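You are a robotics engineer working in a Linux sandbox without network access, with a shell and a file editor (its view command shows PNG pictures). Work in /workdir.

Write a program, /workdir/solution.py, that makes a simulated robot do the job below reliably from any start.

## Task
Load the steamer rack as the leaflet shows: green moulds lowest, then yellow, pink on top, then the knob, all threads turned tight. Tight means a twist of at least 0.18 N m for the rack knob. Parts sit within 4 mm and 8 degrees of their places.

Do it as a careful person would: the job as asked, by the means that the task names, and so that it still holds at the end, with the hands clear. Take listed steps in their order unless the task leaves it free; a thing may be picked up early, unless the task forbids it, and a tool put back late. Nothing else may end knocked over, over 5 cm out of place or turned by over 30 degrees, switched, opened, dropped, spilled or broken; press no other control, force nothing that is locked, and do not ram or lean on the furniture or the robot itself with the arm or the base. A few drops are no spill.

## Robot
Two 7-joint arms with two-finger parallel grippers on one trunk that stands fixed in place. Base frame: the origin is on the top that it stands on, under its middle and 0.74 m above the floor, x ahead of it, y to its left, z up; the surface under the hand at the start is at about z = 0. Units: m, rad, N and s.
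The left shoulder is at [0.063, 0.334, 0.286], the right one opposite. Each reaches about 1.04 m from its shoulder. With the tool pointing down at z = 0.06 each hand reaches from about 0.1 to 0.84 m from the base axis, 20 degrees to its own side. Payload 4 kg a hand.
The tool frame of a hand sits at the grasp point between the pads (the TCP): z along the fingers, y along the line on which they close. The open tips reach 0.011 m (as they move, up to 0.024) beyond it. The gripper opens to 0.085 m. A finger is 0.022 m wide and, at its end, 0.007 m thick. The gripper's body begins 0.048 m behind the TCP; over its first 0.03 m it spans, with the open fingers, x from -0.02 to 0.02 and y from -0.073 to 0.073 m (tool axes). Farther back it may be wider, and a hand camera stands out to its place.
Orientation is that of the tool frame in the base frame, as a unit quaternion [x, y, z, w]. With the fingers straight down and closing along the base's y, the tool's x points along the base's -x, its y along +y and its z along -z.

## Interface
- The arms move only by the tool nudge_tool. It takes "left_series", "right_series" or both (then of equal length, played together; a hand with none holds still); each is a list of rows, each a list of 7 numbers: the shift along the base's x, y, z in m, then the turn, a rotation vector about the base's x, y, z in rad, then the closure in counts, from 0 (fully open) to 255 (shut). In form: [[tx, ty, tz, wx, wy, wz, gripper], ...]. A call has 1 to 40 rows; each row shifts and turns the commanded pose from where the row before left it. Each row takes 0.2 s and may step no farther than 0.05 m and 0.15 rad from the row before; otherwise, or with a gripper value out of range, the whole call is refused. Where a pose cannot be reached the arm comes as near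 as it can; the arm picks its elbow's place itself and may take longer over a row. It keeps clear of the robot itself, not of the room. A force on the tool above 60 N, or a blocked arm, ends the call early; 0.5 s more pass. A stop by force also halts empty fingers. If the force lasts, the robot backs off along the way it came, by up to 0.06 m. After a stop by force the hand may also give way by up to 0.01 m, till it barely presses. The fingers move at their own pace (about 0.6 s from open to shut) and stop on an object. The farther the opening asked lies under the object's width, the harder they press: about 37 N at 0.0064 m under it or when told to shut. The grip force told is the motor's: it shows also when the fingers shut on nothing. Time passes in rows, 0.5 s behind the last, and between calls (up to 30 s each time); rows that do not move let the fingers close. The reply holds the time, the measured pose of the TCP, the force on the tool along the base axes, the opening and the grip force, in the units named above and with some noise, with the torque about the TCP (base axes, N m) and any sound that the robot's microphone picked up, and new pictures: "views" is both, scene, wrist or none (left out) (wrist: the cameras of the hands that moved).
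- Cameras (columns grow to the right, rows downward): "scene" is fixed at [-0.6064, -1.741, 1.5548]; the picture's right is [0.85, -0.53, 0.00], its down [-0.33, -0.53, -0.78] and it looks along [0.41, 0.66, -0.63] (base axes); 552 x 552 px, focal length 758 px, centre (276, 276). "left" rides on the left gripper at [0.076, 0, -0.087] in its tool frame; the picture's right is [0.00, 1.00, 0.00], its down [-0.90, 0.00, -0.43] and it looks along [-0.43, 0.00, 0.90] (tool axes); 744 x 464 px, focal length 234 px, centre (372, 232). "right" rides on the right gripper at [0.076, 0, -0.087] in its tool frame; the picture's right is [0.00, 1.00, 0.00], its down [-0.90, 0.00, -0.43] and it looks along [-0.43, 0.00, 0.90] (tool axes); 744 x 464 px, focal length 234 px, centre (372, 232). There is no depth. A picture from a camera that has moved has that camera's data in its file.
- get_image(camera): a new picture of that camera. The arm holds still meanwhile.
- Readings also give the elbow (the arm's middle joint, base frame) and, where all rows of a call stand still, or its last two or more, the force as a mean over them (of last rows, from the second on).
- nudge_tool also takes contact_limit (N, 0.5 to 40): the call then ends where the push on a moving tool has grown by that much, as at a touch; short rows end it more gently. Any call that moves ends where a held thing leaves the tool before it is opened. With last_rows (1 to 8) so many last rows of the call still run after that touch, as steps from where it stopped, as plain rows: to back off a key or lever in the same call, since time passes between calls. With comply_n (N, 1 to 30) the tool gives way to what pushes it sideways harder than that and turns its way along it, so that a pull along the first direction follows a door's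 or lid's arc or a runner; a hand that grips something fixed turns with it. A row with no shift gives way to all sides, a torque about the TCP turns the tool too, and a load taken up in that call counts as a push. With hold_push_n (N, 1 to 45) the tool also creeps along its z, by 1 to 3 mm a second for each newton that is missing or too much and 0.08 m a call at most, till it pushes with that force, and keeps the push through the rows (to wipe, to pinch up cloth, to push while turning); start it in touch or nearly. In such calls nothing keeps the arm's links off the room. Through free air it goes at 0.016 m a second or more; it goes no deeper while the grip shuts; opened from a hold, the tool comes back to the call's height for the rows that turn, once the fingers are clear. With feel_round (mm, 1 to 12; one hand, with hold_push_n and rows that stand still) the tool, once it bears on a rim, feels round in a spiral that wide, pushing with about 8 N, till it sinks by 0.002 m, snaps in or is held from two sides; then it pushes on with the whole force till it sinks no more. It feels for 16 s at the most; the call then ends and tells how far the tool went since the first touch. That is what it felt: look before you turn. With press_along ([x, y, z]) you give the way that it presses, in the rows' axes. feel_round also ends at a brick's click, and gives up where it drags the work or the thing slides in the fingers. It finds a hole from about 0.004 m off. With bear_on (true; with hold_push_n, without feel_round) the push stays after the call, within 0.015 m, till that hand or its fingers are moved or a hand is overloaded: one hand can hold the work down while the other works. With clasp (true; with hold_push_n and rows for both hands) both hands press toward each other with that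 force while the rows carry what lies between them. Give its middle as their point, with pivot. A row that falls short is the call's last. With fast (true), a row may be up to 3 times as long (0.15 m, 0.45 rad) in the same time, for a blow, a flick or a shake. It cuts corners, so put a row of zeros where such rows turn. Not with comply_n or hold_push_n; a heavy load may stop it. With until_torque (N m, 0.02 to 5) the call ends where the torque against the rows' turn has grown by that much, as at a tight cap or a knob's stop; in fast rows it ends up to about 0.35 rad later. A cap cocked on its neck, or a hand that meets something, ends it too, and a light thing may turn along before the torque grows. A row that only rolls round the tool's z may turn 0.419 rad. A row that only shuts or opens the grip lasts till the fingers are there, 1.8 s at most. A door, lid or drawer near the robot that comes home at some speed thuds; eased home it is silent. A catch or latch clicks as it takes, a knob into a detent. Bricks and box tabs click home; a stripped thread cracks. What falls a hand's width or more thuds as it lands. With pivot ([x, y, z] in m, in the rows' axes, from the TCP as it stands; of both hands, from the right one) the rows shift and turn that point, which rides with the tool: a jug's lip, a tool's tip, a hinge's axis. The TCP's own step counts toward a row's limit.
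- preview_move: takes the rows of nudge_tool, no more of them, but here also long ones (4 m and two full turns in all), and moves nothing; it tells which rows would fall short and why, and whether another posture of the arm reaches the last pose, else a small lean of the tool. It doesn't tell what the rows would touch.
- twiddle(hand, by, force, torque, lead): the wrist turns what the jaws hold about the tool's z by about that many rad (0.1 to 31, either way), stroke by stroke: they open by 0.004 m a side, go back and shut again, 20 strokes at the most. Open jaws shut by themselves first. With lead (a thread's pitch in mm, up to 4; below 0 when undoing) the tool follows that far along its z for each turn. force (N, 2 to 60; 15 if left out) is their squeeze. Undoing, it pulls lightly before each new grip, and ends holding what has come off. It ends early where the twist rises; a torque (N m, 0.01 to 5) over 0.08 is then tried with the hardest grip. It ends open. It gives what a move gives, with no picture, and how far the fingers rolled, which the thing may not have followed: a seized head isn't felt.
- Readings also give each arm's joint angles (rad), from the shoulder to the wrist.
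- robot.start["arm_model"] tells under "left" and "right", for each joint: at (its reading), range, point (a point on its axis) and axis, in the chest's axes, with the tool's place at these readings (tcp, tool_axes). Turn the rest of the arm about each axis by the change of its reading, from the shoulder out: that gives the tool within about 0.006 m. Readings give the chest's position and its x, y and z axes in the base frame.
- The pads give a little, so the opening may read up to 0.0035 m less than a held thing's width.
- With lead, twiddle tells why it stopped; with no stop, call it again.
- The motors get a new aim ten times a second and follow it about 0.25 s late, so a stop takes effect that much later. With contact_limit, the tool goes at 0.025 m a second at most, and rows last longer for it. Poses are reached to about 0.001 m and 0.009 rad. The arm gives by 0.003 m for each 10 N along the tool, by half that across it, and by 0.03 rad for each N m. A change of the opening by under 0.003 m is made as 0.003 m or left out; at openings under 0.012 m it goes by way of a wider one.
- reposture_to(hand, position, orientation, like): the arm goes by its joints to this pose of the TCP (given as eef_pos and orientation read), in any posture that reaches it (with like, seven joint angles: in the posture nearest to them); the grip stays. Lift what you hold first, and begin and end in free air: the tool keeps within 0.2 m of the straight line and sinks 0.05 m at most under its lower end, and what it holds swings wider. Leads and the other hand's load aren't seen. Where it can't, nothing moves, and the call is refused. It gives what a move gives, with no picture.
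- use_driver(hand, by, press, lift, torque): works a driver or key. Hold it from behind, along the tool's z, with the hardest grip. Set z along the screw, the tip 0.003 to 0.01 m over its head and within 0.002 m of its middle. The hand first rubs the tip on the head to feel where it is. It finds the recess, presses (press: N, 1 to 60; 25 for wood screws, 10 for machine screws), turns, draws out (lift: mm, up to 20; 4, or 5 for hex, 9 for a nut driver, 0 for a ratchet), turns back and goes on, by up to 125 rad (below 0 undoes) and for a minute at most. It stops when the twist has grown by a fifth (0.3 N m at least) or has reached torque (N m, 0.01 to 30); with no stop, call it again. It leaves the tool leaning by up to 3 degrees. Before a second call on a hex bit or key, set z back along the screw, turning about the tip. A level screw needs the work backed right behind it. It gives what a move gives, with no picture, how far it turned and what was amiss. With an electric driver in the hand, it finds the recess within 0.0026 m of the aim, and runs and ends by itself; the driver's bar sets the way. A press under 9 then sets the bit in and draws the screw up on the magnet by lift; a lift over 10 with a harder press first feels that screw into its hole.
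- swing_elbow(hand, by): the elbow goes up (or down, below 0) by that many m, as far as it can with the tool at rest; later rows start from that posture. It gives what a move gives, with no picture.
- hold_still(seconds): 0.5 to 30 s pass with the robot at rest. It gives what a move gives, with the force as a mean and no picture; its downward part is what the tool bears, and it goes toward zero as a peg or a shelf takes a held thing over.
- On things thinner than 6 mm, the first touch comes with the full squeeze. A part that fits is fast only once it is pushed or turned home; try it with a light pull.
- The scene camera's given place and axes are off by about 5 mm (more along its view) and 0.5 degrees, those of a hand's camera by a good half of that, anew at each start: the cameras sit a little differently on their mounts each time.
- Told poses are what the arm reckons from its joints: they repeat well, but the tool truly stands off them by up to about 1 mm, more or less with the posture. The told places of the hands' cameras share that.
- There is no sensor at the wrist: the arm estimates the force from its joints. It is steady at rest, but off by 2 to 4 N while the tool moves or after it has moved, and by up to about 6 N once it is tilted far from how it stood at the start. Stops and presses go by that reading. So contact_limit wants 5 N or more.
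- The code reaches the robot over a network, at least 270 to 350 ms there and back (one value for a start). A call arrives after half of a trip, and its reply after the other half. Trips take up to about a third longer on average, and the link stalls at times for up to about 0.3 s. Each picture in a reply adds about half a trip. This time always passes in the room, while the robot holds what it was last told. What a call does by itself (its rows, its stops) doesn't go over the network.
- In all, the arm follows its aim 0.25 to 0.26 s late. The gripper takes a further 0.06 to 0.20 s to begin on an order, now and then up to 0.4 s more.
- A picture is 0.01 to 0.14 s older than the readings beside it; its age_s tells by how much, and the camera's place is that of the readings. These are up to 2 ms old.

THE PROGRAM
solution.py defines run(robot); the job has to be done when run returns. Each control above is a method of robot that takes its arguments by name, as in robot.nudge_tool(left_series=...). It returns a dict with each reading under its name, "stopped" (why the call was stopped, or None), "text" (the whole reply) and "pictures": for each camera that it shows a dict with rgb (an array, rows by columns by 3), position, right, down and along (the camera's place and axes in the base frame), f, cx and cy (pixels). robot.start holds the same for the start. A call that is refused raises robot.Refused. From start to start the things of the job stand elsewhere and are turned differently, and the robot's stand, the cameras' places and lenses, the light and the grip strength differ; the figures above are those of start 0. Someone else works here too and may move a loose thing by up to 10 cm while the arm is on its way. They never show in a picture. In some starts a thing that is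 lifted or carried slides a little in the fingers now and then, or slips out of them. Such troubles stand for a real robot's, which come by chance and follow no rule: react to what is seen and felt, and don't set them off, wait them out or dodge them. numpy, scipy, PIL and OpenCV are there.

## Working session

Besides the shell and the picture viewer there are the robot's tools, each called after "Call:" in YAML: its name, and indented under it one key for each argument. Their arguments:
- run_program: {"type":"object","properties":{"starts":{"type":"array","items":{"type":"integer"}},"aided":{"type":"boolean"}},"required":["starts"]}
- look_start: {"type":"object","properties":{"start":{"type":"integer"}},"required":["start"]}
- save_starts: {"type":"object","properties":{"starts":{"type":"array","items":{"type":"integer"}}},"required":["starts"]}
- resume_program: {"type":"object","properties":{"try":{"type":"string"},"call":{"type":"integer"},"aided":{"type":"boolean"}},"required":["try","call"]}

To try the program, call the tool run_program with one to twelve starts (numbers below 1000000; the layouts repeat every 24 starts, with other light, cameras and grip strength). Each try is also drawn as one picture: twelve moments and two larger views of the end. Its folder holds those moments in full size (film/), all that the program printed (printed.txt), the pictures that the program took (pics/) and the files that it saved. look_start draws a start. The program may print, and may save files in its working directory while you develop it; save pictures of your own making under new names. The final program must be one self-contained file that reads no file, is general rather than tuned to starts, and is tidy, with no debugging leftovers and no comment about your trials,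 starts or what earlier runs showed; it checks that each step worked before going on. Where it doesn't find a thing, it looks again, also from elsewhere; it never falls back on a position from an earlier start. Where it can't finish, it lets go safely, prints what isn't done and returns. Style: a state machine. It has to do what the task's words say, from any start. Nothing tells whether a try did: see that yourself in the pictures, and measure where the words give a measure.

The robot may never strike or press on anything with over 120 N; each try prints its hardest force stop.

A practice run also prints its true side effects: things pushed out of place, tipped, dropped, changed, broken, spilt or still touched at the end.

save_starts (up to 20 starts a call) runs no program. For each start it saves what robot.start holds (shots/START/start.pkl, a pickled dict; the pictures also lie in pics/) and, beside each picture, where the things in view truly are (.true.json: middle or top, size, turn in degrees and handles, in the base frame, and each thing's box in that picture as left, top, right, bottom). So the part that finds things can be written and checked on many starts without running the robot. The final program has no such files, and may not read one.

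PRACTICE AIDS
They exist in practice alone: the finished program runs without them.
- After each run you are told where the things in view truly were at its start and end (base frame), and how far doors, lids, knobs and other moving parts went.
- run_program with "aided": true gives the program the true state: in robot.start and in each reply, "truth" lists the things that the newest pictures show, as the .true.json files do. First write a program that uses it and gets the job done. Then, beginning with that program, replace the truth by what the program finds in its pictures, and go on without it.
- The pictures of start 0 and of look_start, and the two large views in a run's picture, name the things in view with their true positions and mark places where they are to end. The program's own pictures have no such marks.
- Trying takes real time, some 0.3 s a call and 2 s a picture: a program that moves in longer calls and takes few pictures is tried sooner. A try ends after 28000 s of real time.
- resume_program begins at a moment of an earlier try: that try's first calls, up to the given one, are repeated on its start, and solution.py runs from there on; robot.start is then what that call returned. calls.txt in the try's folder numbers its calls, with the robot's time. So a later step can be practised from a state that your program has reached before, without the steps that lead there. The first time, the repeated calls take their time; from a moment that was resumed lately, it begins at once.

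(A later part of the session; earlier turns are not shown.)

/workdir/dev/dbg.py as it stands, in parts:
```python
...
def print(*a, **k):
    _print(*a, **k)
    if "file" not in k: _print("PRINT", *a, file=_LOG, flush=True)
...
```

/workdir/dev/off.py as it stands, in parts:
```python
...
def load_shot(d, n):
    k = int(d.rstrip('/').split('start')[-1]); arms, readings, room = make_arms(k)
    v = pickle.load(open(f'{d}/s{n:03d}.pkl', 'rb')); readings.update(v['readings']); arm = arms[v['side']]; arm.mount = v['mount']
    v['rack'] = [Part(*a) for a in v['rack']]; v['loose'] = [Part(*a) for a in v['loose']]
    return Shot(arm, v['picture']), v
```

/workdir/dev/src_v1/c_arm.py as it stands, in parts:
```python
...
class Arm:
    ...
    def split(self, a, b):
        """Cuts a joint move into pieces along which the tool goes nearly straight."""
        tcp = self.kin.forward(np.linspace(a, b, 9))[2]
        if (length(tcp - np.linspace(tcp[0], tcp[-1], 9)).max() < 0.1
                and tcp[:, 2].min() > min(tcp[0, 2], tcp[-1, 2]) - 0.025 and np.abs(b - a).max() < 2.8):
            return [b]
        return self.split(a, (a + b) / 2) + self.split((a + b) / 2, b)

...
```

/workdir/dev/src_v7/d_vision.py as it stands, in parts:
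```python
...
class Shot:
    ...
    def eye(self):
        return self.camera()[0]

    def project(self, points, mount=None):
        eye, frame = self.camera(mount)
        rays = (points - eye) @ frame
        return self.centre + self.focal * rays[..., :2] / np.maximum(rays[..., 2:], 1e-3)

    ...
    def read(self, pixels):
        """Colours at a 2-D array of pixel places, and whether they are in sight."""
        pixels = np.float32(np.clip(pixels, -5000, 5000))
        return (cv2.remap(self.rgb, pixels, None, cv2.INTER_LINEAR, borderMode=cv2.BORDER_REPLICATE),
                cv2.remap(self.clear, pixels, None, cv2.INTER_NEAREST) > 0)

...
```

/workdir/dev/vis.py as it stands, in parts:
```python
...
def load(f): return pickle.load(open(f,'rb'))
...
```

```bash
cd /workdir; cat src/d_vision.py src/e_fit.py src/e_tipped.py
```

```text
# ------------------------------------------------------------------------------------ pictures

class Shot:
    """A hand camera's picture, and which of its pixels the robot itself does not hide."""

    def __init__(self, arm, picture):
        self.arm = arm
        self.origin = np.array(picture["position"])
        self.frame = Rotation.from_matrix(np.column_stack([picture[k] for k in ("right", "down", "along")])).as_matrix()
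        self.focal, self.centre = picture["f"], np.array([picture["cx"], picture["cy"]]) - 0.5
        self.rgb = cv2.GaussianBlur(np.asarray(picture["rgb"], np.float32), (0, 0), 0.7)
        self.clear = np.ones(self.rgb.shape[:2], np.uint8)
        self.hide(carried(finger_balls(arm.opening), arm.position, arm.axes))
        self.hide([(x, y, z, radius) for x, y, radius, bottom, top in (arm.column, arm.other.column, *Room.MAST)
                   for z in np.arange(bottom, min(top, self.origin[2]), radius / 2)])
        self.rgb *= 170 / np.percentile(self.rgb[self.clear > 0].max(-1), 70)

    def camera(self, mount=None):
        mount = self.arm.mount if mount is None else mount
        return self.origin + self.frame @ mount[:3], self.frame @ Rotation.from_rotvec(mount[3:]).as_matrix()

    @property
    def eye(self):
        return self.camera()[0]

    def project(self, points, mount=None):
        eye, frame = self.camera(mount)
        rays = (points - eye) @ frame
        return self.centre + self.focal * rays[..., :2] / np.maximum(rays[..., 2:], 1e-3)

    def hide(self, balls):
        around = heading(np.arange(12) * TAU / 12)
        for ball in np.asarray(balls):
            ray = ball[:3] - self.eye
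            if ray @ self.frame[:, 2] > 1.5 * ball[3]:
                across = np.linalg.svd(ray[None])[2][1:]
                rim = self.project(ball[:3] + 1.1 * ball[3] * around @ across)
                cv2.fillConvexPoly(self.clear, np.int32(np.clip(np.round(rim), -5000, 5000)), 0)

    def outline(self, xy, z, radius):
        """The pixels round a level circle."""
        rim = np.column_stack([xy + radius * heading(np.arange(36) * TAU / 36), np.full(36, z)])
        return np.int32(np.clip(np.round(self.project(rim)), -5000, 5000))

    def hide_part(self, part):
        """Leaves out what a part covers; one can still look through a plate's holes."""
        cover, radius = np.zeros_like(self.clear), RADIUS[part.kind]
        if part.kind == "plate":
            cv2.fillConvexPoly(cover, self.outline(part.xy, part.base + SHEET, radius), 1)
            for hole in holes(part):
                cv2.fillConvexPoly(cover, self.outline(hole, part.base + SHEET, HOLE_RADIUS), 0)
        else:
            ends = np.vstack([self.outline(part.xy, z, radius) for z in (part.base, part.top)])
            cv2.fillConvexPoly(cover, cv2.convexHull(ends), 1)
        self.clear[cv2.dilate(cover, np.ones((3, 3), np.uint8)) > 0] = 0

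    def read(self, pixels):
        """Colours at a 2-D array of pixel places, and whether they are in sight."""
        pixels = np.float32(np.clip(pixels, -5000, 5000))
        return (cv2.remap(self.rgb, pixels, None, cv2.INTER_LINEAR, borderMode=cv2.BORDER_REPLICATE),
                cv2.remap(self.clear, pixels, None, cv2.INTER_NEAREST) > 0)

    def colours(self, xy, z, radii):
        """The colours on level circles, by radius and by 36 bearings; NaN where hidden."""
        points = xy + np.multiply.outer(radii, heading(np.arange(36) * TAU / 36))
        rgb, seen = self.read(self.project(np.dstack([points, np.full(points.shape[:2], z)])))
        return np.where(seen[..., None], rgb, np.nan)


# -------------------------------------------------------------------------------- finding parts

ROUND_EDGES = {"plate": (0.007, (0.075,)), "foot": (0.0075, (0.069,)), "mould": (0.037, (0.025,)),
               "knob": (0.04, (0.0175,)), "spacer": (0.027, (0.011, 0.0056))}    # height and radii
WIDEST_VIEW = 1.15                                   # tangent of the angle from straight down


def slopes(image):
    return np.stack([cv2.Sobel(image, cv2.CV_32F, *order) / 8 for order in ((1, 0), (0, 1))], -1)


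def square(half):
    return np.dstack(np.meshgrid(*[np.arange(-half, half + 1)] * 2))


class EdgeMap:
    """A picture's edges as they lie on a level plane, in a square round a place."""

    def __init__(self, shot, middle, z, reach):
        self.pixel = (shot.eye[2] - z) / shot.focal
        self.grid = middle + self.pixel * square(round(reach / self.pixel))
        self.rgb, seen = shot.read(shot.project(np.dstack([self.grid, np.full(self.grid.shape[:2], z)])))
        self.seen = np.float32(cv2.erode(np.uint8(seen), np.ones((3, 3), np.uint8)))
        dx, dy = np.moveaxis(slopes(self.rgb), -1, 0)
        xx, yy, xy = (np.einsum("ijk,ijk->ij", a, b) for a, b in ((dx, dx), (dy, dy), (dx, dy)))
        self.straight, self.slanting = np.array([xx - yy, 2 * xy]) * self.seen / (xx + yy + 40)

    def match(self, weight, across):
        """For each place, how much shows there of an outline, given by its weight and the way across it."""
        weight = weight / weight.sum()
        score = (cv2.filter2D(self.straight, -1, weight * np.cos(2 * bearing(across)))
                 + cv2.filter2D(self.slanting, -1, weight * np.sin(2 * bearing(across))))
        return score / np.maximum(cv2.filter2D(self.seen, -1, weight, borderType=cv2.BORDER_CONSTANT), 0.75)


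def roundness(shot, z, radii):
    """A map of how much of these level circles shows as an edge, for each place of their middle."""
    edges = EdgeMap(shot, shot.eye[:2], z, WIDEST_VIEW * (shot.eye[2] - z))
    offsets = square(int(max(radii) / edges.pixel) + 5)
    rings = [np.exp(-0.5 * ((length(offsets) - radius / edges.pixel) / 0.9) ** 2) for radius in radii]
    return edges.grid, edges.match(sum(ring / ring.sum() for ring in rings), offsets)


def colour_name(rgb, share=0.7):
    """The name of the colour that this share of the samples has, if there is one."""
    rgb = rgb[np.isfinite(rgb).all(-1)]
    if len(rgb) < 30:
        return ""
    hue, saturation, _ = cv2.cvtColor(np.float32(rgb[None]), cv2.COLOR_RGB2HSV)[0].T
    even = (saturation > 0.1) & (np.abs(saturation - np.median(saturation)) < 0.08)
    for name, middle, spread in (("green", 110, 40), ("yellow", 47, 22), ("pink", 330, 54)):
        if np.mean(even & (np.abs(wrap(hue - middle, 360)) < spread)) > share:
            return name
    return ""


def hole_pattern(shot, xy, z):
    """How plainly three dark holes show round this place, and the bearing of one of them."""
    grey = shot.colours(xy, z, (0.036, 0.046, 0.056)).mean(-1)
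    if np.isfinite(grey).mean() < 0.5:
        return 0.0, 0.0
    wave = np.nanmean((np.nanmean(grey) - grey) * np.exp(3j * np.arange(36) * TAU / 36))
    return abs(wave) / np.nanmean(grey), np.angle(wave) / 3


def identify(shot, kind, xy):
    """The part, if what lies inside a round edge at this place looks like one of its kind."""
    z = ROUND_EDGES[kind][0]
    if kind == "mould":
        colour = colour_name(shot.colours(xy, z, (0.005, 0.011, 0.017)))
        return Part(kind, xy, TRAY_FLOOR, colour=colour) if colour else None
    if kind == "knob":
        fits = colour_name(shot.colours(xy, z, (0.004, 0.009, 0.014))) == "pink"
        return Part(kind, xy, TRAY_FLOOR / 2) if fits else None
    if kind == "spacer":
        bore, top = shot.colours(xy, z, (0.002, 0.0083)).mean(-1)
        return Part(kind, xy, TRAY_FLOOR / 2) if np.mean(top > 1.1 * bore.mean()) > 0.8 else None
    strength, yaw = hole_pattern(shot, xy, z)
    if kind == "plate":
        return Part(kind, xy, TRAY_FLOOR, yaw) if strength > 0.2 else None
    return Part(kind, xy) if strength < 0.15 else None


def detect(shot, least):
    """The parts on the table that a picture seems to show, each with its score, best first."""
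    found = []
    for kind, (z, radii) in ROUND_EDGES.items():         # a part covers those of the kinds after it
        grid, score = roundness(shot, z, radii)
        peaks = (score > least) & (score >= cv2.dilate(score, np.ones((15, 15), np.uint8)))
        for value, xy in sorted(zip(score[peaks], grid[peaks]), key=lambda peak: -peak[0]):
            covered = any(length(xy - part.xy) < RADIUS[part.kind] + RADIUS[kind] / 2
                          and known > min(value - 0.15, 0.55) for known, part in found)
            part = None if covered else identify(shot, kind, xy)
            if part:
                found.append((value, part))
    return sorted(found, key=lambda entry: -entry[0])


# ------------------------------------------------------------------------------ measuring parts

def circle(radius, z, count, brighter=0, at=(0.0, 0.0), far_only=False):
    """Rows for the points of a level circle: place, outward direction, brighter side, far_only.

    `brighter` is 1 for outside, -1 for inside and 0 if unknown.  A circle that is `far_only`
    shows as an edge only where it faces away from the camera."""
    outward = heading(np.arange(count) * TAU / count)
    return np.column_stack([at + radius * outward, np.tile(z, count), outward,
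                            np.tile((0, brighter, far_only), (count, 1))])


RIMS = {"plate": circle(RADIUS["plate"], SHEET, 120, -1), "foot": circle(0.069, 0.0075, 120)}


def plate_circles(filled=()):
    """Rows for a plate's rim, vents and holes; in place of a hole that is filled, the mould's rim shows."""
    rows = [RIMS["plate"][::2]]
    for number, angle in enumerate(np.arange(3) * TAU / 3):
        hole = HOLE_OFFSET * heading(angle)
        rows.append(circle(0.025, MOULD_SEAT, 24, 0, hole) if number in filled else circle(HOLE_RADIUS, SHEET, 24, 1, hole))
        rows += [circle(VENT_RADIUS, SHEET, 6, 1, out * heading(angle + TAU / 6 + by)) for out, by in VENTS]
    return np.vstack(rows)


CIRCLES = {"plate": plate_circles(), "foot": RIMS["foot"], "mould": circle(0.025, 0.034, 60),
           "knob": np.vstack([circle(0.0161, 0.04, 60), circle(0.018, 0.038, 48, far_only=True)]),
           "spacer": np.vstack([circle(0.011, 0.0255, 36), circle(0.0056, 0.025, 24)])}
DOWN_THE_BORE = np.vstack([circle(0.011, 0.0255, 24), circle(BORE_RADIUS, 0, 48, -1)])
KNOB_FACE = circle(0.0161, 0.04, 60, -1)             # it is lighter than the fluted edge round it
SIDEWAYS = circle(1, 0, 6)[:, :3]


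def placed(rows, state):
    """The points of these rows and their outward directions, for a state (x, y, base, yaw)."""
    spin = turn(2, state[3]).T
    return rows[:, :3] @ spin + state[:3], rows[:, 3:6] @ spin


def find_edges(shot, rows, state, window):
    """Looks across each point of a part's circles for the strongest edge within `window` pixels.

    Gives the rows that have one, its pixel, the way across it, and how many rows were in sight."""
    points, outward = placed(rows, state)
    pixels = shot.project(points)
    along = shot.project(points + 1e-4 * np.cross(UP, outward)) - pixels
    across = along[:, ::-1] * (-1, 1) / (length(along)[:, None] + 1e-12)
    steps = np.arange(-window - 1, window + 1.01, 0.5)
    rgb, seen = shot.read(pixels[:, None] + steps[:, None] * across[:, None])
    slope = rgb[:, 2:] - rgb[:, :-2]
    strength = np.where(rows[:, 6:7] == 0, length(slope) / math.sqrt(3), rows[:, 6:7] * slope.mean(-1))
    best = (strength[:, 1:-1] * (1 - 0.5 * (steps[2:-2] / window) ** 2)).argmax(1) + 1
    before, peak, after = (strength[np.arange(len(rows)), best + k] for k in (-1, 0, 1))
    offset = steps[best + 1] + 0.25 * (before - after) / np.minimum(before - 2 * peak + after, -1e-6)
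    rays = points - shot.eye
    in_sight = (seen.all(1) & (length(rays[:, :2]) < -WIDEST_VIEW * rays[:, 2])
                & ((rows[:, 7] == 0) | ((rays * outward).sum(1) > 0)))
    good = in_sight & (peak > 4) & (peak >= np.maximum(before, after))
    return rows[good], (pixels + offset[:, None] * across)[good], across[good], in_sight.sum()


def fit(shots, parts, windows=(5, 3, 2), height=False, mount=False, circles=CIRCLES):
    """Moves the parts to where their circles match the edges in the pictures.

    With `height` their heights are fitted too, and with `mount` the camera's place on the hand.
    Gives for each part the share of its points in sight that lie on an edge."""
    arm = shots[0].arm
    free = np.array([1, 1, height, 1])
    for window in windows:
        states = np.array([(*part.xy, part.base, part.yaw) for part in parts])
        edges = [(shot, k, *find_edges(shot, circles[part.kind], states[k], window))
                 for shot in shots for k, part in enumerate(parts)]
        edges = [entry for entry in edges if entry[-1] > 10]

        def misses(change):
            moved = states + change[6:].reshape(-1, 4) * free
            camera = arm.mount + change[:6] if mount else None
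            return [((shot.project(placed(rows, moved[k])[0], camera) - pixels) * across).sum(1)
                    for shot, k, rows, pixels, across, _ in edges]

        stiffness = np.r_[np.full(6, 30), np.ravel([(10, 10, 100, 1 if part.kind == "plate" else 1e5) for part in parts])]
        change = least_squares(lambda x: np.concatenate(misses(x) + [x * stiffness]), np.zeros(len(stiffness)),
                               loss="soft_l1", f_scale=window / 8, x_scale=1e-3, max_nfev=8).x
        left_over = misses(change)
        for part, state in zip(parts, states + change[6:].reshape(-1, 4) * free):
            part.xy, part.base, part.yaw = state[:2], state[2], state[3]
        if mount:
            arm.mount = arm.mount + change[:6]
    matched, in_sight = np.zeros((2, len(parts)))
    for (_, k, *_, count), miss in zip(edges, left_over):
        matched[k] += np.sum(np.abs(miss) < 1.2)
        in_sight[k] += count
    return matched / np.maximum(in_sight, 24)


def best_fit(shot, part, rows, shifts, windows, height=False):
    """A fit from several first guesses, for circles that have others close beside them."""
    guesses = [replace(part, xy=part.xy + shift[:2], base=part.base + shift[2]) for shift in (np.zeros(3), *shifts)]
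    matches = [fit([shot], [guess], windows, height, circles={part.kind: rows})[0] for guess in guesses]
    best = guesses[np.argmax(matches)]
    part.xy, part.base = best.xy, best.base
    return max(matches)


def contrast(shot, rows, state):
    """How unlike it is outside a part's circles and inside, and how well the brighter side fits; up to 2."""
    points, outward = placed(rows, state)
    rgb, seen = shot.read(shot.project(points[:, None] + np.array([[-0.002], [0.002]]) * outward[:, None]))
    step, seen = rgb[:, 1] - rgb[:, 0], seen.all(1)
    brighter = np.where(rows[:, 6] == 0, length(step) / 2, rows[:, 6] * step.mean(1))
    return np.sum((np.tanh(length(step) / 50) + np.tanh(brighter / 30))[seen]) / max(seen.sum(), 20)


def measure(shot, part, height=False, filled=(), spin=TAU / 6):
    """Moves a part to where it is seen, close to its known place, and gives how well it matches there.

    A plate may have some of its holes filled, and may have turned by as much as `spin`."""
    if part.kind != "plate":
        return fit([shot], [part], (9, 5, 3, 2), height)[0]
    rows = plate_circles(filled)
    fit([shot], [part], (7, 5, 3, 2), height, circles=RIMS)
    part.yaw += max(np.arange(-spin, spin, 0.025),
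                    key=lambda by: contrast(shot, rows, (*part.xy, part.base, part.yaw + by)) - 0.02 * abs(by))
    return fit([shot], [part], (3, 2), height, circles={"plate": rows})[0]


def measure_below(shot, part):
    """The same for a part below the camera, and its height too; of a knob it is the top face that counts."""
    if part.kind in ("plate", "mould"):
        return measure(shot, part, height=True)
    fit([shot], [part], (9, 5))
    if part.kind == "knob":
        return best_fit(shot, part, KNOB_FACE, 0.0012 * SIDEWAYS, (3, 2, 2), height=True)
    return best_fit(shot, part, CIRCLES["spacer"], 0.003 * SIDEWAYS, (4, 3, 2), height=True)


def measure_held(shot, part):
    """The same for a part in the fingers, which may have slid down; of a spacer it is the bore's lower end that counts."""
    if part.kind == "spacer":
        return best_fit(shot, part, DOWN_THE_BORE, 0.0025 * SIDEWAYS, (4, 3, 2))
    if part.kind == "knob":
        return best_fit(shot, part, CIRCLES["knob"], np.outer((-0.002, -0.004, -0.006, -0.008), UP), (4, 3, 2), height=True)
    return measure(shot, part, height=part.kind == "plate")


def confirmed(shot, part):
    """Whether a part that seems to be on the table also shows the finer edges of its kind."""
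    return fit([shot], [part])[0] >= 0.5 or (part.kind == "knob" and measure_below(shot, replace(part)) > 0.65)


def sight_disc(shot, disc, filled, astray):
    """The foot, or a plate with these holes filled, as it is seen at its known height; or None.

    Unless it may have gone astray, it is sought only close to its known place."""
    rim, seen = RIMS[disc.kind][0], replace(disc)
    if astray:
        grid, score = roundness(shot, disc.base + rim[2], rim[:1])
        score[length(grid - disc.xy) > STRAYING] = 0
        seen.xy = grid[np.unravel_index(score.argmax(), score.shape)]
    match = measure(shot, seen, filled=filled, spin=math.pi if astray else TAU / 6)
    return seen if match > 0.38 and (disc.kind == "plate" or identify(shot, "foot", seen.xy)) else None


def sight_rod(shot, xy):
    """The middle of the rod's tip near a place: an even disc, dark or bright, in a ring of another shade."""
    steps = np.arange(-0.003, 0.003, 0.0001)
    places = np.dstack(np.meshgrid(xy[0] + steps, xy[1] + steps, ROD_TOP)).reshape(-1, 1, 3)
    around = np.column_stack([heading(np.arange(24) * TAU / 24), np.zeros(24)])
    core, disc, ring = (shot.read(shot.project(places + radius * around))[0] for radius in (0.0015, 0.0028, 0.0044))
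    score = (np.tanh(length(ring - disc) / 25) - np.tanh(length(disc - core) / 25)).mean(1)
    return places[(score - (length(places[:, 0, :2] - xy) / 0.008) ** 2).argmax(), 0, :2]


# ------------------------------------------------------------------------ parts that have fallen

PROFILE = {"mould": ((0.0157, -0.0265), (0.0178, -0.0245), (0.0225, -0.0075), (0.0256, -0.0075), (0.0256, 0.0075)),
           "knob": ((0.0117, -0.032), (0.0117, -0.013), (0.019, -0.0085), (0.019, 0.006), (0.016, 0.008)),
           "spacer": ((0.011, -0.013), (0.011, 0.013))}      # radius and height of its circles, from where it is widest
ON_ITS_SIDE = {"mould": np.radians([90, 62]), "knob": np.radians([90, 70]), "spacer": np.radians([90])}
TILE = 0.05                                          # within a square this wide a part keeps its outline


def attitudes(part):
    """The part in all the ways in which it can come to rest at its place."""
    standing = [(0.0, 0.0)] + [(math.pi, 0.0)] * (part.kind != "spacer")
    return [replace(part, tip=tip, yaw=yaw) for tip, yaw in (*standing, *product(ON_ITS_SIDE[part.kind], AZIMUTHS))]


def drawing(part, eye, z, pixel):
    """The part as it shows from the eye on a level plane, with the end that faces the eye in a second shade."""
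    frame, around = turn(2, part.yaw) @ turn(1, part.tip), heading(np.arange(24) * TAU / 24)
    rings = np.array([np.c_[radius * around, np.full(24, height)] for radius, height in PROFILE[part.kind]]) @ frame.T
    rays = rings + (*part.xy, part.base - rings[..., 2].min()) - eye
    points = (eye[:2] + rays[..., :2] * (z - eye[2]) / rays[..., 2:] - part.xy) / pixel
    half = int(np.abs(points).max()) + 4
    canvas, points = np.zeros((8 * half + 4,) * 2, np.uint8), np.int32(4 * (points + half + 0.5))
    for ends in zip(points, points[1:]):
        cv2.fillConvexPoly(canvas, cv2.convexHull(np.vstack(ends)), 200)
    for end, outward in ((0, -frame[:, 2]), (-1, frame[:, 2])):
        if rays[end, 0] @ outward < -0.3 * length(rays[end, 0]):
            cv2.fillConvexPoly(canvas, points[end], 100)
    return cv2.GaussianBlur(cv2.resize(np.float32(canvas) / 200, (2 * half + 1,) * 2, interpolation=cv2.INTER_AREA), (0, 0), 0.6)


def attitude_matches(shot, part):
    """How well a part matches in each attitude within half a tile of its place, and the part as it would lie there."""
    z = RADIUS[part.kind]
    edges, scores, guesses = EdgeMap(shot, part.xy, z, TILE / 2 + 2 * z + 0.01), [], attitudes(part)
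    close = np.abs(edges.grid - part.xy).max(-1) <= TILE / 2 + edges.pixel
    if not edges.seen[close].any():
        return np.zeros(len(guesses)), guesses
    for guess in guesses:
        shape = drawing(guess, shot.eye, z, edges.pixel)
        score = edges.match(length(slopes(shape)), slopes(shape)) * close
        spot = np.unravel_index(score.argmax(), score.shape)
        rgb = cv2.getRectSubPix(edges.rgb, shape.shape, (float(spot[1]), float(spot[0])))
        inside, outside = rgb[shape > 0.45], rgb[(shape > 0) & (shape < 0.1)]
        shade_fits = (np.median(inside) > 1.15 * np.median(outside) if part.kind == "spacer"
                      else colour_name(inside, share=0.5) == (part.colour or "pink"))
        scores.append(score[spot] + 0.05 * (not guess.tip) - 0.15 * (not shade_fits))
        guess.xy = edges.grid[spot]
    return np.array(scores), guesses


def sight_fallen(shot, part):
    """The match of a part that may lie anyhow, and the part as it lies.

    Seen along its axis, a lying part looks like a standing one, so earlier views have a say too."""
    scores, guesses = attitude_matches(shot, part)
    earlier = (attitude_matches(view, part)[0] for view in part.views[-3:])
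    best = np.argmax(scores + sum(others for others in earlier if others.max() > 0.6))
    return scores[best], replace(guesses[best], views=[*part.views, shot])


def find_fallen(shot, name):
    """The part of this name, however it lies, if it is seen anywhere below the camera; or None."""
    *colour, kind = name.split()
    places = TILE * square(6).reshape(-1, 2)
    places = shot.eye[:2] + places[length(places) < 0.85 * shot.eye[2]]
    score, part = max((sight_fallen(shot, Part(kind, xy, TRAY_FLOOR / 2, colour="".join(colour))) for xy in places),
                      key=lambda entry: entry[0])
    return part if score > 0.6 else None
```

```bash
cd /workdir; cat src/f_plan.py; cat dev/t_cock.py dev/t_cockset.py dev/off.py dev/show.py dev/dbg.py
```

```text
# ---------------------------------------------------------------------------- planning a transfer

WIDTH = {"mould": 0.052, "plate": 0.0235, "spacer": 0.022, "knob": 0.037}        # where it is gripped
GRIP_DEPTH = {"mould": 0.011, "plate": 0.0145, "spacer": 0.011, "knob": 0.015}    # finger tips below its top
PLAY = 0.016                                         # the fingers open by this much more than the width
ANY_TILT = np.radians([10, 20, 30, 40, 50])
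THREADING_TILT = np.radians([38])                    # the camera then looks down the bore, at the rod
RACK_TILTS = {"mould": ANY_TILT, "plate": THREADING_TILT, "spacer": THREADING_TILT, "knob": np.zeros(1)}
TIPPING_TILTS = np.radians([-30, -20, -10, 0]), np.radians([60])       # to turn a part over: at the pick, at the place
HAND_MARGIN = 0.003
STROKE = 2.2                                         # how far the hand rolls at a time to turn the knob
LIFT = 0.07                                          # a carried part then clears all loose ones
OVER_ROD = ROD_TOP + 0.025


def posts_of(parts):
    """Upright cylinders (x, y, radius, bottom, top) that cover these parts."""
    posts = []
    for part in parts:
        if part.kind == "foot":
            posts.append((*part.xy, ROD_RADIUS, 0, ROD_TOP))
        elif part.kind == "plate":
            posts += [(*part.xy, HUB_RADIUS, 0, part.top), (*part.xy, RADIUS["plate"], -1, part.base - 0.005)]
        else:
            posts.append((*part.xy, RADIUS[part.kind] + 0.008 * part.lying, 0, part.top))
    return posts


def holes(plate):
    return plate.xy + HOLE_OFFSET * heading(plate.yaw + np.arange(3) * TAU / 3)


def seated_mould(plate, xy, colour):
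    return Part("mould", xy, plate.base + MOULD_SEAT - HEIGHT["mould"], colour=colour)


def grip_pose(part, azimuth, tilt):
    """The pose in which the pads bear on this part where it is widest."""
    azimuth, tilt = np.broadcast_arrays(azimuth, tilt)
    reach, depth, sine, cosine = finger_reach(WIDTH[part.kind]), GRIP_DEPTH[part.kind], np.sin(tilt), np.cos(tilt)
    widest = np.interp(part.tip, (0, math.pi / 2, math.pi), (HEIGHT[part.kind], RADIUS[part.kind], depth))
    back = reach * sine - np.minimum(2 / 3 * depth * sine / cosine, PAD_HALF_WIDTH * cosine)
    z = part.base + max(widest - depth, TRAY_FLOOR) + reach * cosine + PAD_HALF_WIDTH * np.abs(sine)
    return np.concatenate([part.xy + back[..., None] * heading(azimuth), np.stack([z, azimuth, tilt], -1)], -1)


def grips(part, azimuths, tilts):
    return grip_pose(part, *np.meshgrid(azimuths, tilts)).reshape(-1, 5)


def sighting_pose(xy, pose):
    """This pose, moved sideways till the camera is straight above a place."""
    return np.r_[xy - (tool_axes(pose) @ CAMERA)[:2], pose[2:]]


def look_pose(part, grip):
    """Where the hand stops to look at a part before it takes it in this grip."""
    return raised(grip, 0.08) if part.tip else sighting_pose(part.xy, raised(grip, 0.05))


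def way_out(goal, place):
    """The pose above a place in which the finger tips are clear again."""
    return raised(place, max((OVER_ROD if goal.racked else 0) - goal.top + GRIP_DEPTH[goal.kind], 0.06))


def covering_balls(part):
    if part.kind == "plate":
        balls = np.column_stack([0.066 * heading(np.arange(16) * TAU / 16), np.tile((0.01, 0.014), (16, 1))])
    else:
        balls = np.array([(0, 0, (part.top - part.base) / 2, math.hypot(RADIUS[part.kind], HEIGHT[part.kind] / 2))])
    return balls + (*part.xy, part.base, 0)


def load_balls(part, grip):
    """Balls in the tool frame that cover the part when it is held in this grip."""
    balls = covering_balls(part)
    balls[:, :3] = (balls[:, :3] - grip[:3]) @ tool_axes(grip)
    return balls


@dataclass
class Transfer:
    """How one arm takes a part to its goal.  The poses are those of the hand."""
    arm: Arm
    part: Part
    goal: Part
    pick: np.ndarray
    carry: np.ndarray                                # from above the pick to above the place
    place: np.ndarray

    @property
    def threaded(self):
        """Whether the part goes over the rod."""
        return self.goal.racked and self.goal.kind != "mould"

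    @property
    def screwed(self):
        return self.goal.racked and self.goal.kind == "knob"

    def taking(self):
        """The leg from the look at the part till it is lifted."""
        look = look_pose(self.part, self.pick)
        return resample([look, raised(self.pick, look[2] - self.pick[2]), self.pick, self.carry[0]], 0.035, 0.15)

    def placing(self):
        """The leg from above the place till the hand is clear again."""
        hover, place = self.carry[-1], self.place
        corners = [hover, place]
        if self.screwed:
            corners = [hover, sighting_pose(self.goal.xy, hover), hover, place, turned(place, -STROKE), place]
        return resample(corners + [way_out(self.goal, place)], 0.035, 0.2)

    def legs(self):
        return [self.taking(), *legs_of(self.carry), self.placing()]


def carry_paths(arm, part, goal, pick, place, posts):
    """Paths with room for hand and part from above the pick to above the place, the lowest first."""
    low = OVER_ROD if goal.racked and goal.kind != "mould" else max(LIFT, goal.top + 0.027)
    load = [load_balls(part, pick)]
    for top, ramp in ((low, 4 / 9), (max(low, OVER_ROD), 1 / 3), (max(low, OVER_ROD), 0)):
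        for course in COURSES:
            path = arm.path(raised(pick, LIFT - part.base), raised(place, top - goal.base),
                            top + pick[2] - part.base, ramp, course)
            if (arm.hand_gap(resample(path, 0.012, 0.1), WIDTH[part.kind], posts, load).min() >= 2 * HAND_MARGIN
                    and arm.standing_ease(resample(path, 0.04, 0.2), posts).min() >= 0):
                yield path


def grip_ease(arm, part, poses, posts):
    """How freely hand and arm can come down to each of these grips of a part."""
    descent = poses + np.linspace(0, 0.09, 7)[:, None, None] * (0, 0, 1, 0, 0)
    gap = np.minimum(arm.hand_gap(descent, WIDTH[part.kind] + PLAY, posts).min(0),
                     arm.hand_gap(poses, WIDTH[part.kind], posts))
    ease = (gap - HAND_MARGIN) / 0.008 + 2 * arm.boldness
    roomy = ease >= 0
    if roomy.any():
        ease[roomy] = np.minimum(ease[roomy], arm.standing_ease(poses[roomy], posts))
    return ease


def mishaps(arm, poses):
    """How often a grip much like each of these has not worked."""
    return sum((length(poses[:, :3] - grip[:3]) < 0.02) & (np.abs(wrap(poses[:, 3] - grip[3])) < 0.5) for grip in arm.shunned)


def grip_pairs(arm, part, goal, posts):
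    """Pairs of a pick and a place that each have room, with a first guess at their cost."""
    tipping = part.tip != goal.tip
    period = TAU / 3 if part.kind == "plate" else TAU if part.lying and not tipping else 0      # 0: it may be spun at will
    tilts = TIPPING_TILTS if tipping else [RACK_TILTS[part.kind] if goal.racked else ANY_TILT] * 2
    ends = [math.pi] if tipping and part.kind != "spacer" else [0, math.pi]     # the wrist is to go towards its top
    azimuths = part.yaw + np.array(ends) if part.lying else AZIMUTHS
    picks = grips(part, azimuths, tilts[0])
    places = grips(goal, azimuths + goal.yaw - part.yaw if period else AZIMUTHS, tilts[1])
    pick_ease, place_ease = grip_ease(arm, part, picks, posts), grip_ease(arm, goal, places, posts)
    looks = np.array([look_pose(part, pick) for pick in picks])
    pick_ease = np.minimum(pick_ease, arm.standing_ease(looks, posts))
    pick_ease[arm.hand_gap(looks, WIDTH[part.kind] + PLAY, posts) < ARM_MARGIN] = -1
    pick_cost, place_cost = strain(pick_ease) + mishaps(arm, picks), strain(place_ease) + mishaps(arm, places)
    swing = arm.bearing_change(part.xy, goal.xy)
    pairs = []
    for i in np.flatnonzero(pick_ease >= 0):
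        wound = wrap(arm.q[6] + arm.winding(picks[i, 3] - arm.pose[3] - arm.bearing_change(arm.pose, part.xy)))
        for j in np.flatnonzero((place_ease >= 0) & (tipping | (places[:, 4] == picks[i, 4]))):
            twist = wrap(places[j, 3] - picks[i, 3] - swing)
            if period and abs(wrap(part.yaw + swing + twist - goal.yaw, period)) > 0.01:
                continue
            askew = abs(abs(part.tip - goal.tip) - places[j, 4] + picks[i, 4])
            for extra in (twist, twist - math.copysign(TAU, twist)):
                roll = wound + arm.winding(extra)
                rolls = [wound, roll] + [roll + arm.winding(-STROKE)] * (goal.kind == "knob" and goal.racked)
                cost = 0.05 * abs(extra) + 0.3 * picks[i, 4] + askew + pick_cost[i] + place_cost[j]
                guess = cost + 0.05 * abs(wound - arm.q[6]) + 0.4 * max(np.abs(rolls).max() - 2.3, 0)
                place = np.r_[places[j, :3], picks[i, 3] + swing + extra, places[j, 4]]
                pairs.append((guess, cost, (i, (goal, j)), goal, picks[i], place))
    return pairs


def transfer_aims(arm, part, goals, posts, patience):
    """Aims from which this arm can take the part to one of the goals, the likeliest first.

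    Grips that have been tried become less likely; `patience` is the number of tries."""
    pairs, tried = [pair for goal in goals for pair in grip_pairs(arm, part, goal, posts)], Counter()
    for _ in range(min(patience, len(pairs))):
        index = min(range(len(pairs)), key=lambda k: pairs[k][0] + 0.06 * sum(tried[end] for end in pairs[k][2]))
        _, cost, ends, goal, pick, place = pairs.pop(index)
        tried.update(ends)
        for carry in islice(carry_paths(arm, part, goal, pick, place, posts), 2):
            transfer = Transfer(arm, part, goal, pick, carry, place)
            aim = arm.aim_at(look_pose(part, pick), transfer.legs(), cost, posts, transfer)
            if aim:
                yield aim
                break


def handiest_yaw(arm, foot, posts):
    """The turn of the plates in which this arm gets at all holes best; as drawn, if that will do."""
    def merit(yaw):
        plate = Part("plate", foot.xy, COLLAR_TOP, yaw)
        moulds = [seated_mould(plate, xy, "") for xy in holes(plate)]
        return min(AMPLE, *(grip_ease(arm, mould, grips(mould, AZIMUTHS, ANY_TILT), posts).max()
                            for mould in moulds)) - 0.3 * abs(yaw)
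    return max(np.radians([0, 20, -20, 40, -40, 60]), key=merit)


exec(open('/workdir/dev/off.py').read())
res=[]
for d,n,pl,ms in pickle.load(open('/tmp/cockset.pkl','rb')):
    if len(ms)<3: continue
    shot,v=load_shot(d,n); base=COLLAR_TOP+TIER*round((pl['centre'][2]-.044)/TIER)
    plate=sight_disc(shot,Part('plate',v['foot'].copy(),base,math.radians(pl['yaw']+90)),[0,1,2],False)
    if plate is None: print('no plate',d,n); continue
    for h in holes(plate):
        t=min(ms,key=lambda m:length(h-m['centre'][:2])); m=seated_mould(plate,h.copy(),''); s0=fit([shot],[replace(m)],(2,))[0]; s=fit([shot],[m],(5,3,2))[0]
        m2=replace(m); s2=fit([shot],[m2],(3,2),True)[0]
        rad=(h-plate.xy)/HOLE_OFFSET; e=m.xy-h; ray=(h-shot.eye[:2])/(shot.eye[2]-m.top)
        res.append((t['tilt'],length(e)*1e3,e@rad*1e3,e@(-rad[1],rad[0])*1e3,s0,s,(m2.base-m.base)*1e3,length(ray),e@ray/length(ray)*1e3,int(d.split('start')[1]),n))
res=np.array(res); np.save('/tmp/cock.npy',res); np.set_printoptions(precision=2)
up=res[res[:,0]<=1]; print(len(up)); print(np.percentile(up[:,1:9],[1,5,50,95,99,100],axis=0))
print(up[np.argsort(-up[:,1])[:10]]); c=res[res[:,0]>=3]; print(c[np.argsort(c[:,0])])
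# collect pictures of complete tiers, with the truth
exec(open('/workdir/dev/off.py').read())
out=[]
for d in sorted(sum((glob.glob(f'/workdir/runs/{a}_*') for a in ('024','029','036','037','038','039','040')),[])):
    for f in sorted(glob.glob(d+'/s*.pkl')):
        v=pickle.load(open(f,'rb')); n=int(f[-7:-4])
        if not v.get('truth') or v.get('foot') is None or 'move' not in v: continue
        ok=(v['state']=='check' and v['move']['part'][0]=='mould') or (v['state']=='seat')
        if not ok: continue
        near=[t for t in v['truth'] if 'centre' in t and length(v['foot']-t['centre'][:2])<.07]
        pl=[t for t in near if t['name'].endswith('plate')]
        if not pl: continue
        pl=max(pl,key=lambda t:t['centre'][2]); ms=[t for t in near if t['name'].endswith('mould') and -.014<t['centre'][2]-pl['centre'][2]<.01]
        out.append((d,n,pl,ms))
pickle.dump(out,open('/tmp/cockset.pkl','wb')); print(len(out),Counter(len(o[3]) for o in out),Counter(m['tilt'] for o in out if len(o[3])==3 for m in o[3]))
"""offline helpers: load the sources, make arms from saved readings"""
import glob, pickle, sys, os, json, time
for f in sorted(glob.glob('/workdir/src/*.py')): exec(compile(open(f).read(), f, 'exec'))
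np.set_printoptions(precision=3, suppress=True, linewidth=220)
class FakeRobot:
    class Refused(Exception): pass
    def __init__(s, n): s.start = pickle.load(open(f'/workdir/shots/{n%24}/start.pkl', 'rb'))
def make_arms(n):
    robot = FakeRobot(n); room = Room(); readings = dict(robot.start)
    arms = {s: Arm(robot, s, readings, room) for s in ("left", "right")}
    arms["left"].other, arms["right"].other = arms["right"], arms["left"]
    return arms, readings, room
KINDS = {'foot':'foot','plate':'plate','mould':'mould','spacer':'spacer','knob':'knob'}
def truth_parts(truth):
    out = []
    for t in truth:
        k = t['name'].split()[-1]
        if k in KINDS:
            c = t['centre']; col = t['name'].split()[0] if k == 'mould' else ''
            out.append(Part(k, np.array(c[:2]), round(c[2] - HEIGHT[k] / 2, 4), math.radians(t['yaw'] + 90), col))
    return out
def merge(parts):
    out = []
    for p in parts:
        if not any(p.kind == o.kind and length(p.xy - o.xy) < 0.01 for o in out): out.append(p)
    return out
def load_survey(d):
    n = int(d.rstrip('/').split('start')[-1]); arms, readings, room = make_arms(n)
    shots = []; truth = []
    for v in pickle.load(open(d + '/survey.pkl', 'rb')):
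        readings.update(v['readings']); s = Shot(arms[v['side']], v['picture']); s.i = v['i']; s.raw = v['picture']['rgb']; shots.append(s); truth += truth_parts(v['truth'] or [])
    return arms, shots, merge(truth)
def load_shot(d, n):
    k = int(d.rstrip('/').split('start')[-1]); arms, readings, room = make_arms(k)
    v = pickle.load(open(f'{d}/s{n:03d}.pkl', 'rb')); readings.update(v['readings']); arm = arms[v['side']]; arm.mount = v['mount']
    v['rack'] = [Part(*a) for a in v['rack']]; v['loose'] = [Part(*a) for a in v['loose']]
    return Shot(arm, v['picture']), v
import sys,pickle,numpy as np,cv2,glob
# show.py cols scale [run/]n[:box] ...   run like 014_start1
cols=int(sys.argv[1]); sc=float(sys.argv[2]); ims=[]; box=None
for a in sys.argv[3:]:
    if '/' in a: d,a=a.split('/'); d=glob.glob(f'/workdir/runs/{d.replace("s","_start")}')[0]
    n,*b=a.split(':'); im=np.asarray(pickle.load(open(f'{d}/s{int(n):03d}.pkl','rb'))['picture']['rgb'])[...,::-1]
    if b: box=list(map(int,b[0].split(',')))
    if box: im=im[box[1]:box[3],box[0]:box[2]]
    im=cv2.resize(im,None,fx=sc,fy=sc,interpolation=cv2.INTER_CUBIC if sc>1 else cv2.INTER_AREA); cv2.putText(im,d.split('start')[1]+'/'+n,(3,14),0,.5,(255,255,0)); ims.append(im)
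while len(ims)%cols: ims.append(ims[0]*0)
cv2.imwrite('/workdir/pics/z.png',np.vstack([np.hstack(ims[i:i+cols]) for i in range(0,len(ims),cols)]))


# ---- development harness
import pickle as _pk, time as _tm, traceback as _tb
_LOG = open("log.txt", "w")
def L(*a):
    print(*a, file=_LOG, flush=True)
np.set_printoptions(precision=4, suppress=True, linewidth=200)
_N = [0, 0]; _SEEN = []; _JOB = [None]
def _shot(self):
    r = self.robot.get_image(camera=self.side); p = r["pictures"][self.side]; _N[0] += 1; _N[1] += 1
    job = _JOB[0]
    d = dict(side=self.side, picture=p, truth=r.get("truth"), mount=self.mount, readings={k: v for k, v in self.readings.items() if k not in ("pictures", "truth", "arm_model")}, state=getattr(job, "_state", ""))
    for k in ("loose", "rack"): d[k] = [(q.kind, q.xy, q.base, q.yaw, q.colour) for q in getattr(job, k)]
    d["foot"] = job.foot and job.foot.xy
    T = job.transfer
    if T: d["move"] = dict(part=(T.part.kind, T.part.xy, T.part.base, T.part.yaw, T.part.colour), goal=(T.goal.kind, T.goal.xy, T.goal.base, T.goal.yaw, T.goal.colour), pick=T.pick)
    _pk.dump(d, open(f"s{_N[0]:03d}.pkl", "wb")); L(f"  #{_N[1]} shot s{_N[0]:03d}", self.side)
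    if r.get("truth"):
        for t in r["truth"]:
            if t["name"].split()[-1] in RADIUS and t["centre"][2] < 0.03 or t["name"].endswith("foot"):
                if not any(n == t["name"] and length(np.array(c[:2]) - t["centre"][:2]) < 0.004 for n, c in _SEEN):
                    if job.foot is not None: L("    TRUTH NEW PLACE", t["name"], t["centre"], t.get("yaw"), t.get("tilt"))
                    _SEEN.append((t["name"], t["centre"]))
    if r.get("truth") and job.foot is not None:
        L("    truth near rack:", [(t["name"].split()[0][:3] + t["name"].split()[-1][:2], t["centre"], t.get("yaw"), t.get("tilt")) for t in r["truth"] if length(np.array(t.get("centre", [9, 9])[:2]) - job.foot.xy) < 0.08][-4:])
    return Shot(self, p)
Arm.shot = _shot
_call = Arm.call
def _c(self, control, **a):
    _call(self, control, **a); r = self.readings; _N[1] += 1
    rows = a.get(self.side + "_series")
    L(f"  #{_N[1]} t{r['t']} {self.side[0]} {len(rows) if rows else 'other'} {({k: v for k, v in a.items() if 'series' not in k and k not in ('position', 'orientation', 'like', 'hand')})} pos {self.position} F {r[self.side + '_contact_force']} M {r[self.side + '_moment']} open {self.opening} grip {r[self.side + '_finger_force']} q {self.q.round(2)} stop {r['stopped']}",
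      [l for l in r["text"].split("\n") if not l.startswith(("left_", "right_", "t:", "chest", "truth", "left joints allow", "right joints allow"))][:4] or "")
    _QS.append((_N[1], self.side, self.q))
    return r["stopped"]
_QS = []
Arm.call = _c
_fit = fit
def fit(shots, parts, *a, **k):
    before = [np.r_[p.xy, p.base] for p in parts]; m = _fit(shots, parts, *a, **k)
    if len(parts) == 1: L(f"  fit {parts[0].name} n{len(shots)} -> {parts[0].xy} base {parts[0].base:.4f} yaw {math.degrees(parts[0].yaw):.1f} d {((np.r_[parts[0].xy, parts[0].base] - before[0]) * 1000).round(1)} match {m.round(2)}")
    else: L(f"  fit {len(parts)} parts match {m.round(2)} mount {(shots[0].arm.mount * 1000).round(1)}")
    return m
def _wrap(name):
    f = getattr(Job, name)
    def g(self):
        _JOB[0] = self; self._state = name; t = _tm.process_time(); L(f"== {name} (rack {len(self.rack)})")
        try: n = f(self)
        except Exception as e:
            L("!! ", name, repr(e))
            if not isinstance(e, Trouble): L(_tb.format_exc())
            raise
        if name == "choose" and n == self.approach: T = self.transfer; L(f"  plan {T.arm.side} {T.part.name} {T.part.xy} -> {T.goal.xy} az {np.degrees(T.pick[3]):.0f}->{np.degrees(T.place[3]):.0f} tilt {np.degrees(T.pick[4]):.0f} cost {self.way.cost:.2f} legs {len(self.way.legs)} cpu {_tm.process_time() - t:.1f}")
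        if name == "survey": L("  parts", [(p.name, p.xy.round(4).tolist()) for p in [self.foot] + self.loose if p])
        return n
    g.__name__ = name
    setattr(Job, name, g)
for _n, _f in list(vars(Job).items()):
    if callable(_f) and _n in ("survey", "choose", "approach", "grasp", "carry", "align", "seat", "release", "check", "tighten", "screw", "recover", "finish", "give_up", "put_back", "unscrew", "search", "set_down"): _wrap(_n)

_sr = sight_rod
def sight_rod(shot, xy, *a):
    r = _sr(shot, xy, *a); L("  rod", r, ((r - xy) * 1000).round(1)); return r
_nt = Job.notice
def _notice(self, shot):
    c = _nt(self, shot)
    if c: L("  NOTICED", [(p.name, p.xy.round(3).tolist()) for p in [self.foot] + self.loose])
    return c
Job.notice = _notice

_sd = sight_disc
def sight_disc(shot, disc, *a):
    r = _sd(shot, disc, *a); L("  disc", disc.kind, None if r is None else (((r.xy - disc.xy) * 1000).round(1), round(math.degrees(r.yaw - disc.yaw), 1))); return r
_print = print
def print(*a, **k):
    _print(*a, **k)
    if "file" not in k: _print("PRINT", *a, file=_LOG, flush=True)
_sf = Job.sight_loose
def _sight_loose(self, shot, part):
    r = _sf(self, shot, part)
    if part.name in self.fallen: L("  LOOSE", part.name, part.xy, round(math.degrees(part.tip)), round(math.degrees(part.yaw)), "->", r and (r.xy, round(math.degrees(r.tip)), round(math.degrees(r.yaw))))
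    return r
Job.sight_loose = _sight_loose
_ff = find_fallen
def find_fallen(shot, name):
    r = _ff(shot, name); L("  FALLEN", name, r and (r.xy, round(math.degrees(r.tip)), round(math.degrees(r.yaw)))); return r
```

```bash
cd /workdir; export OMP_NUM_THREADS=1; ls /tmp/cockset.pkl || python dev/t_cockset.py; cat > dev/t_cockv.py <<'E'
exec(open('/workdir/dev/off.py').read())
ims=[]; seen=set()
for d,n,pl,ms in pickle.load(open('/tmp/cockset.pkl','rb')):
    for m in ms:
        if m['tilt']>=5:
            key=(d,m['tilt'],round(m['centre'][0],3),round(m['centre'][1],3))
            if key in seen: continue
            seen.add(key)
            shot,v=load_shot(d,n)
            p=shot.project(np.array(m['centre'])+(0,0,.017)); im=np.asarray(v['picture']['rgb'])[...,::-1]
            c=cv2.getRectSubPix(im,(110,110),(float(p[0]),float(p[1]))); c=cv2.resize(c,None,fx=2.4,fy=2.4,interpolation=cv2.INTER_CUBIC)
            cv2.putText(c,f"{d.split('/')[-1]}/{n} t{m['tilt']} n{len(ms)} d{(shot.eye[2]-m['centre'][2]-.017):.2f}",(3,14),0,.4,(255,255,0)); ims.append(c)
print(len(ims))
ims=ims[:30]
while len(ims)%6: ims.append(ims[0]*0)
cv2.imwrite('/workdir/pics/z.png',np.vstack([np.hstack(ims[i:i+6]) for i in range(0,len(ims),6)]))
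E
rm -f pics/z.png; python dev/t_cockv.py
```

```text
/tmp/cockset.pkl
50
```

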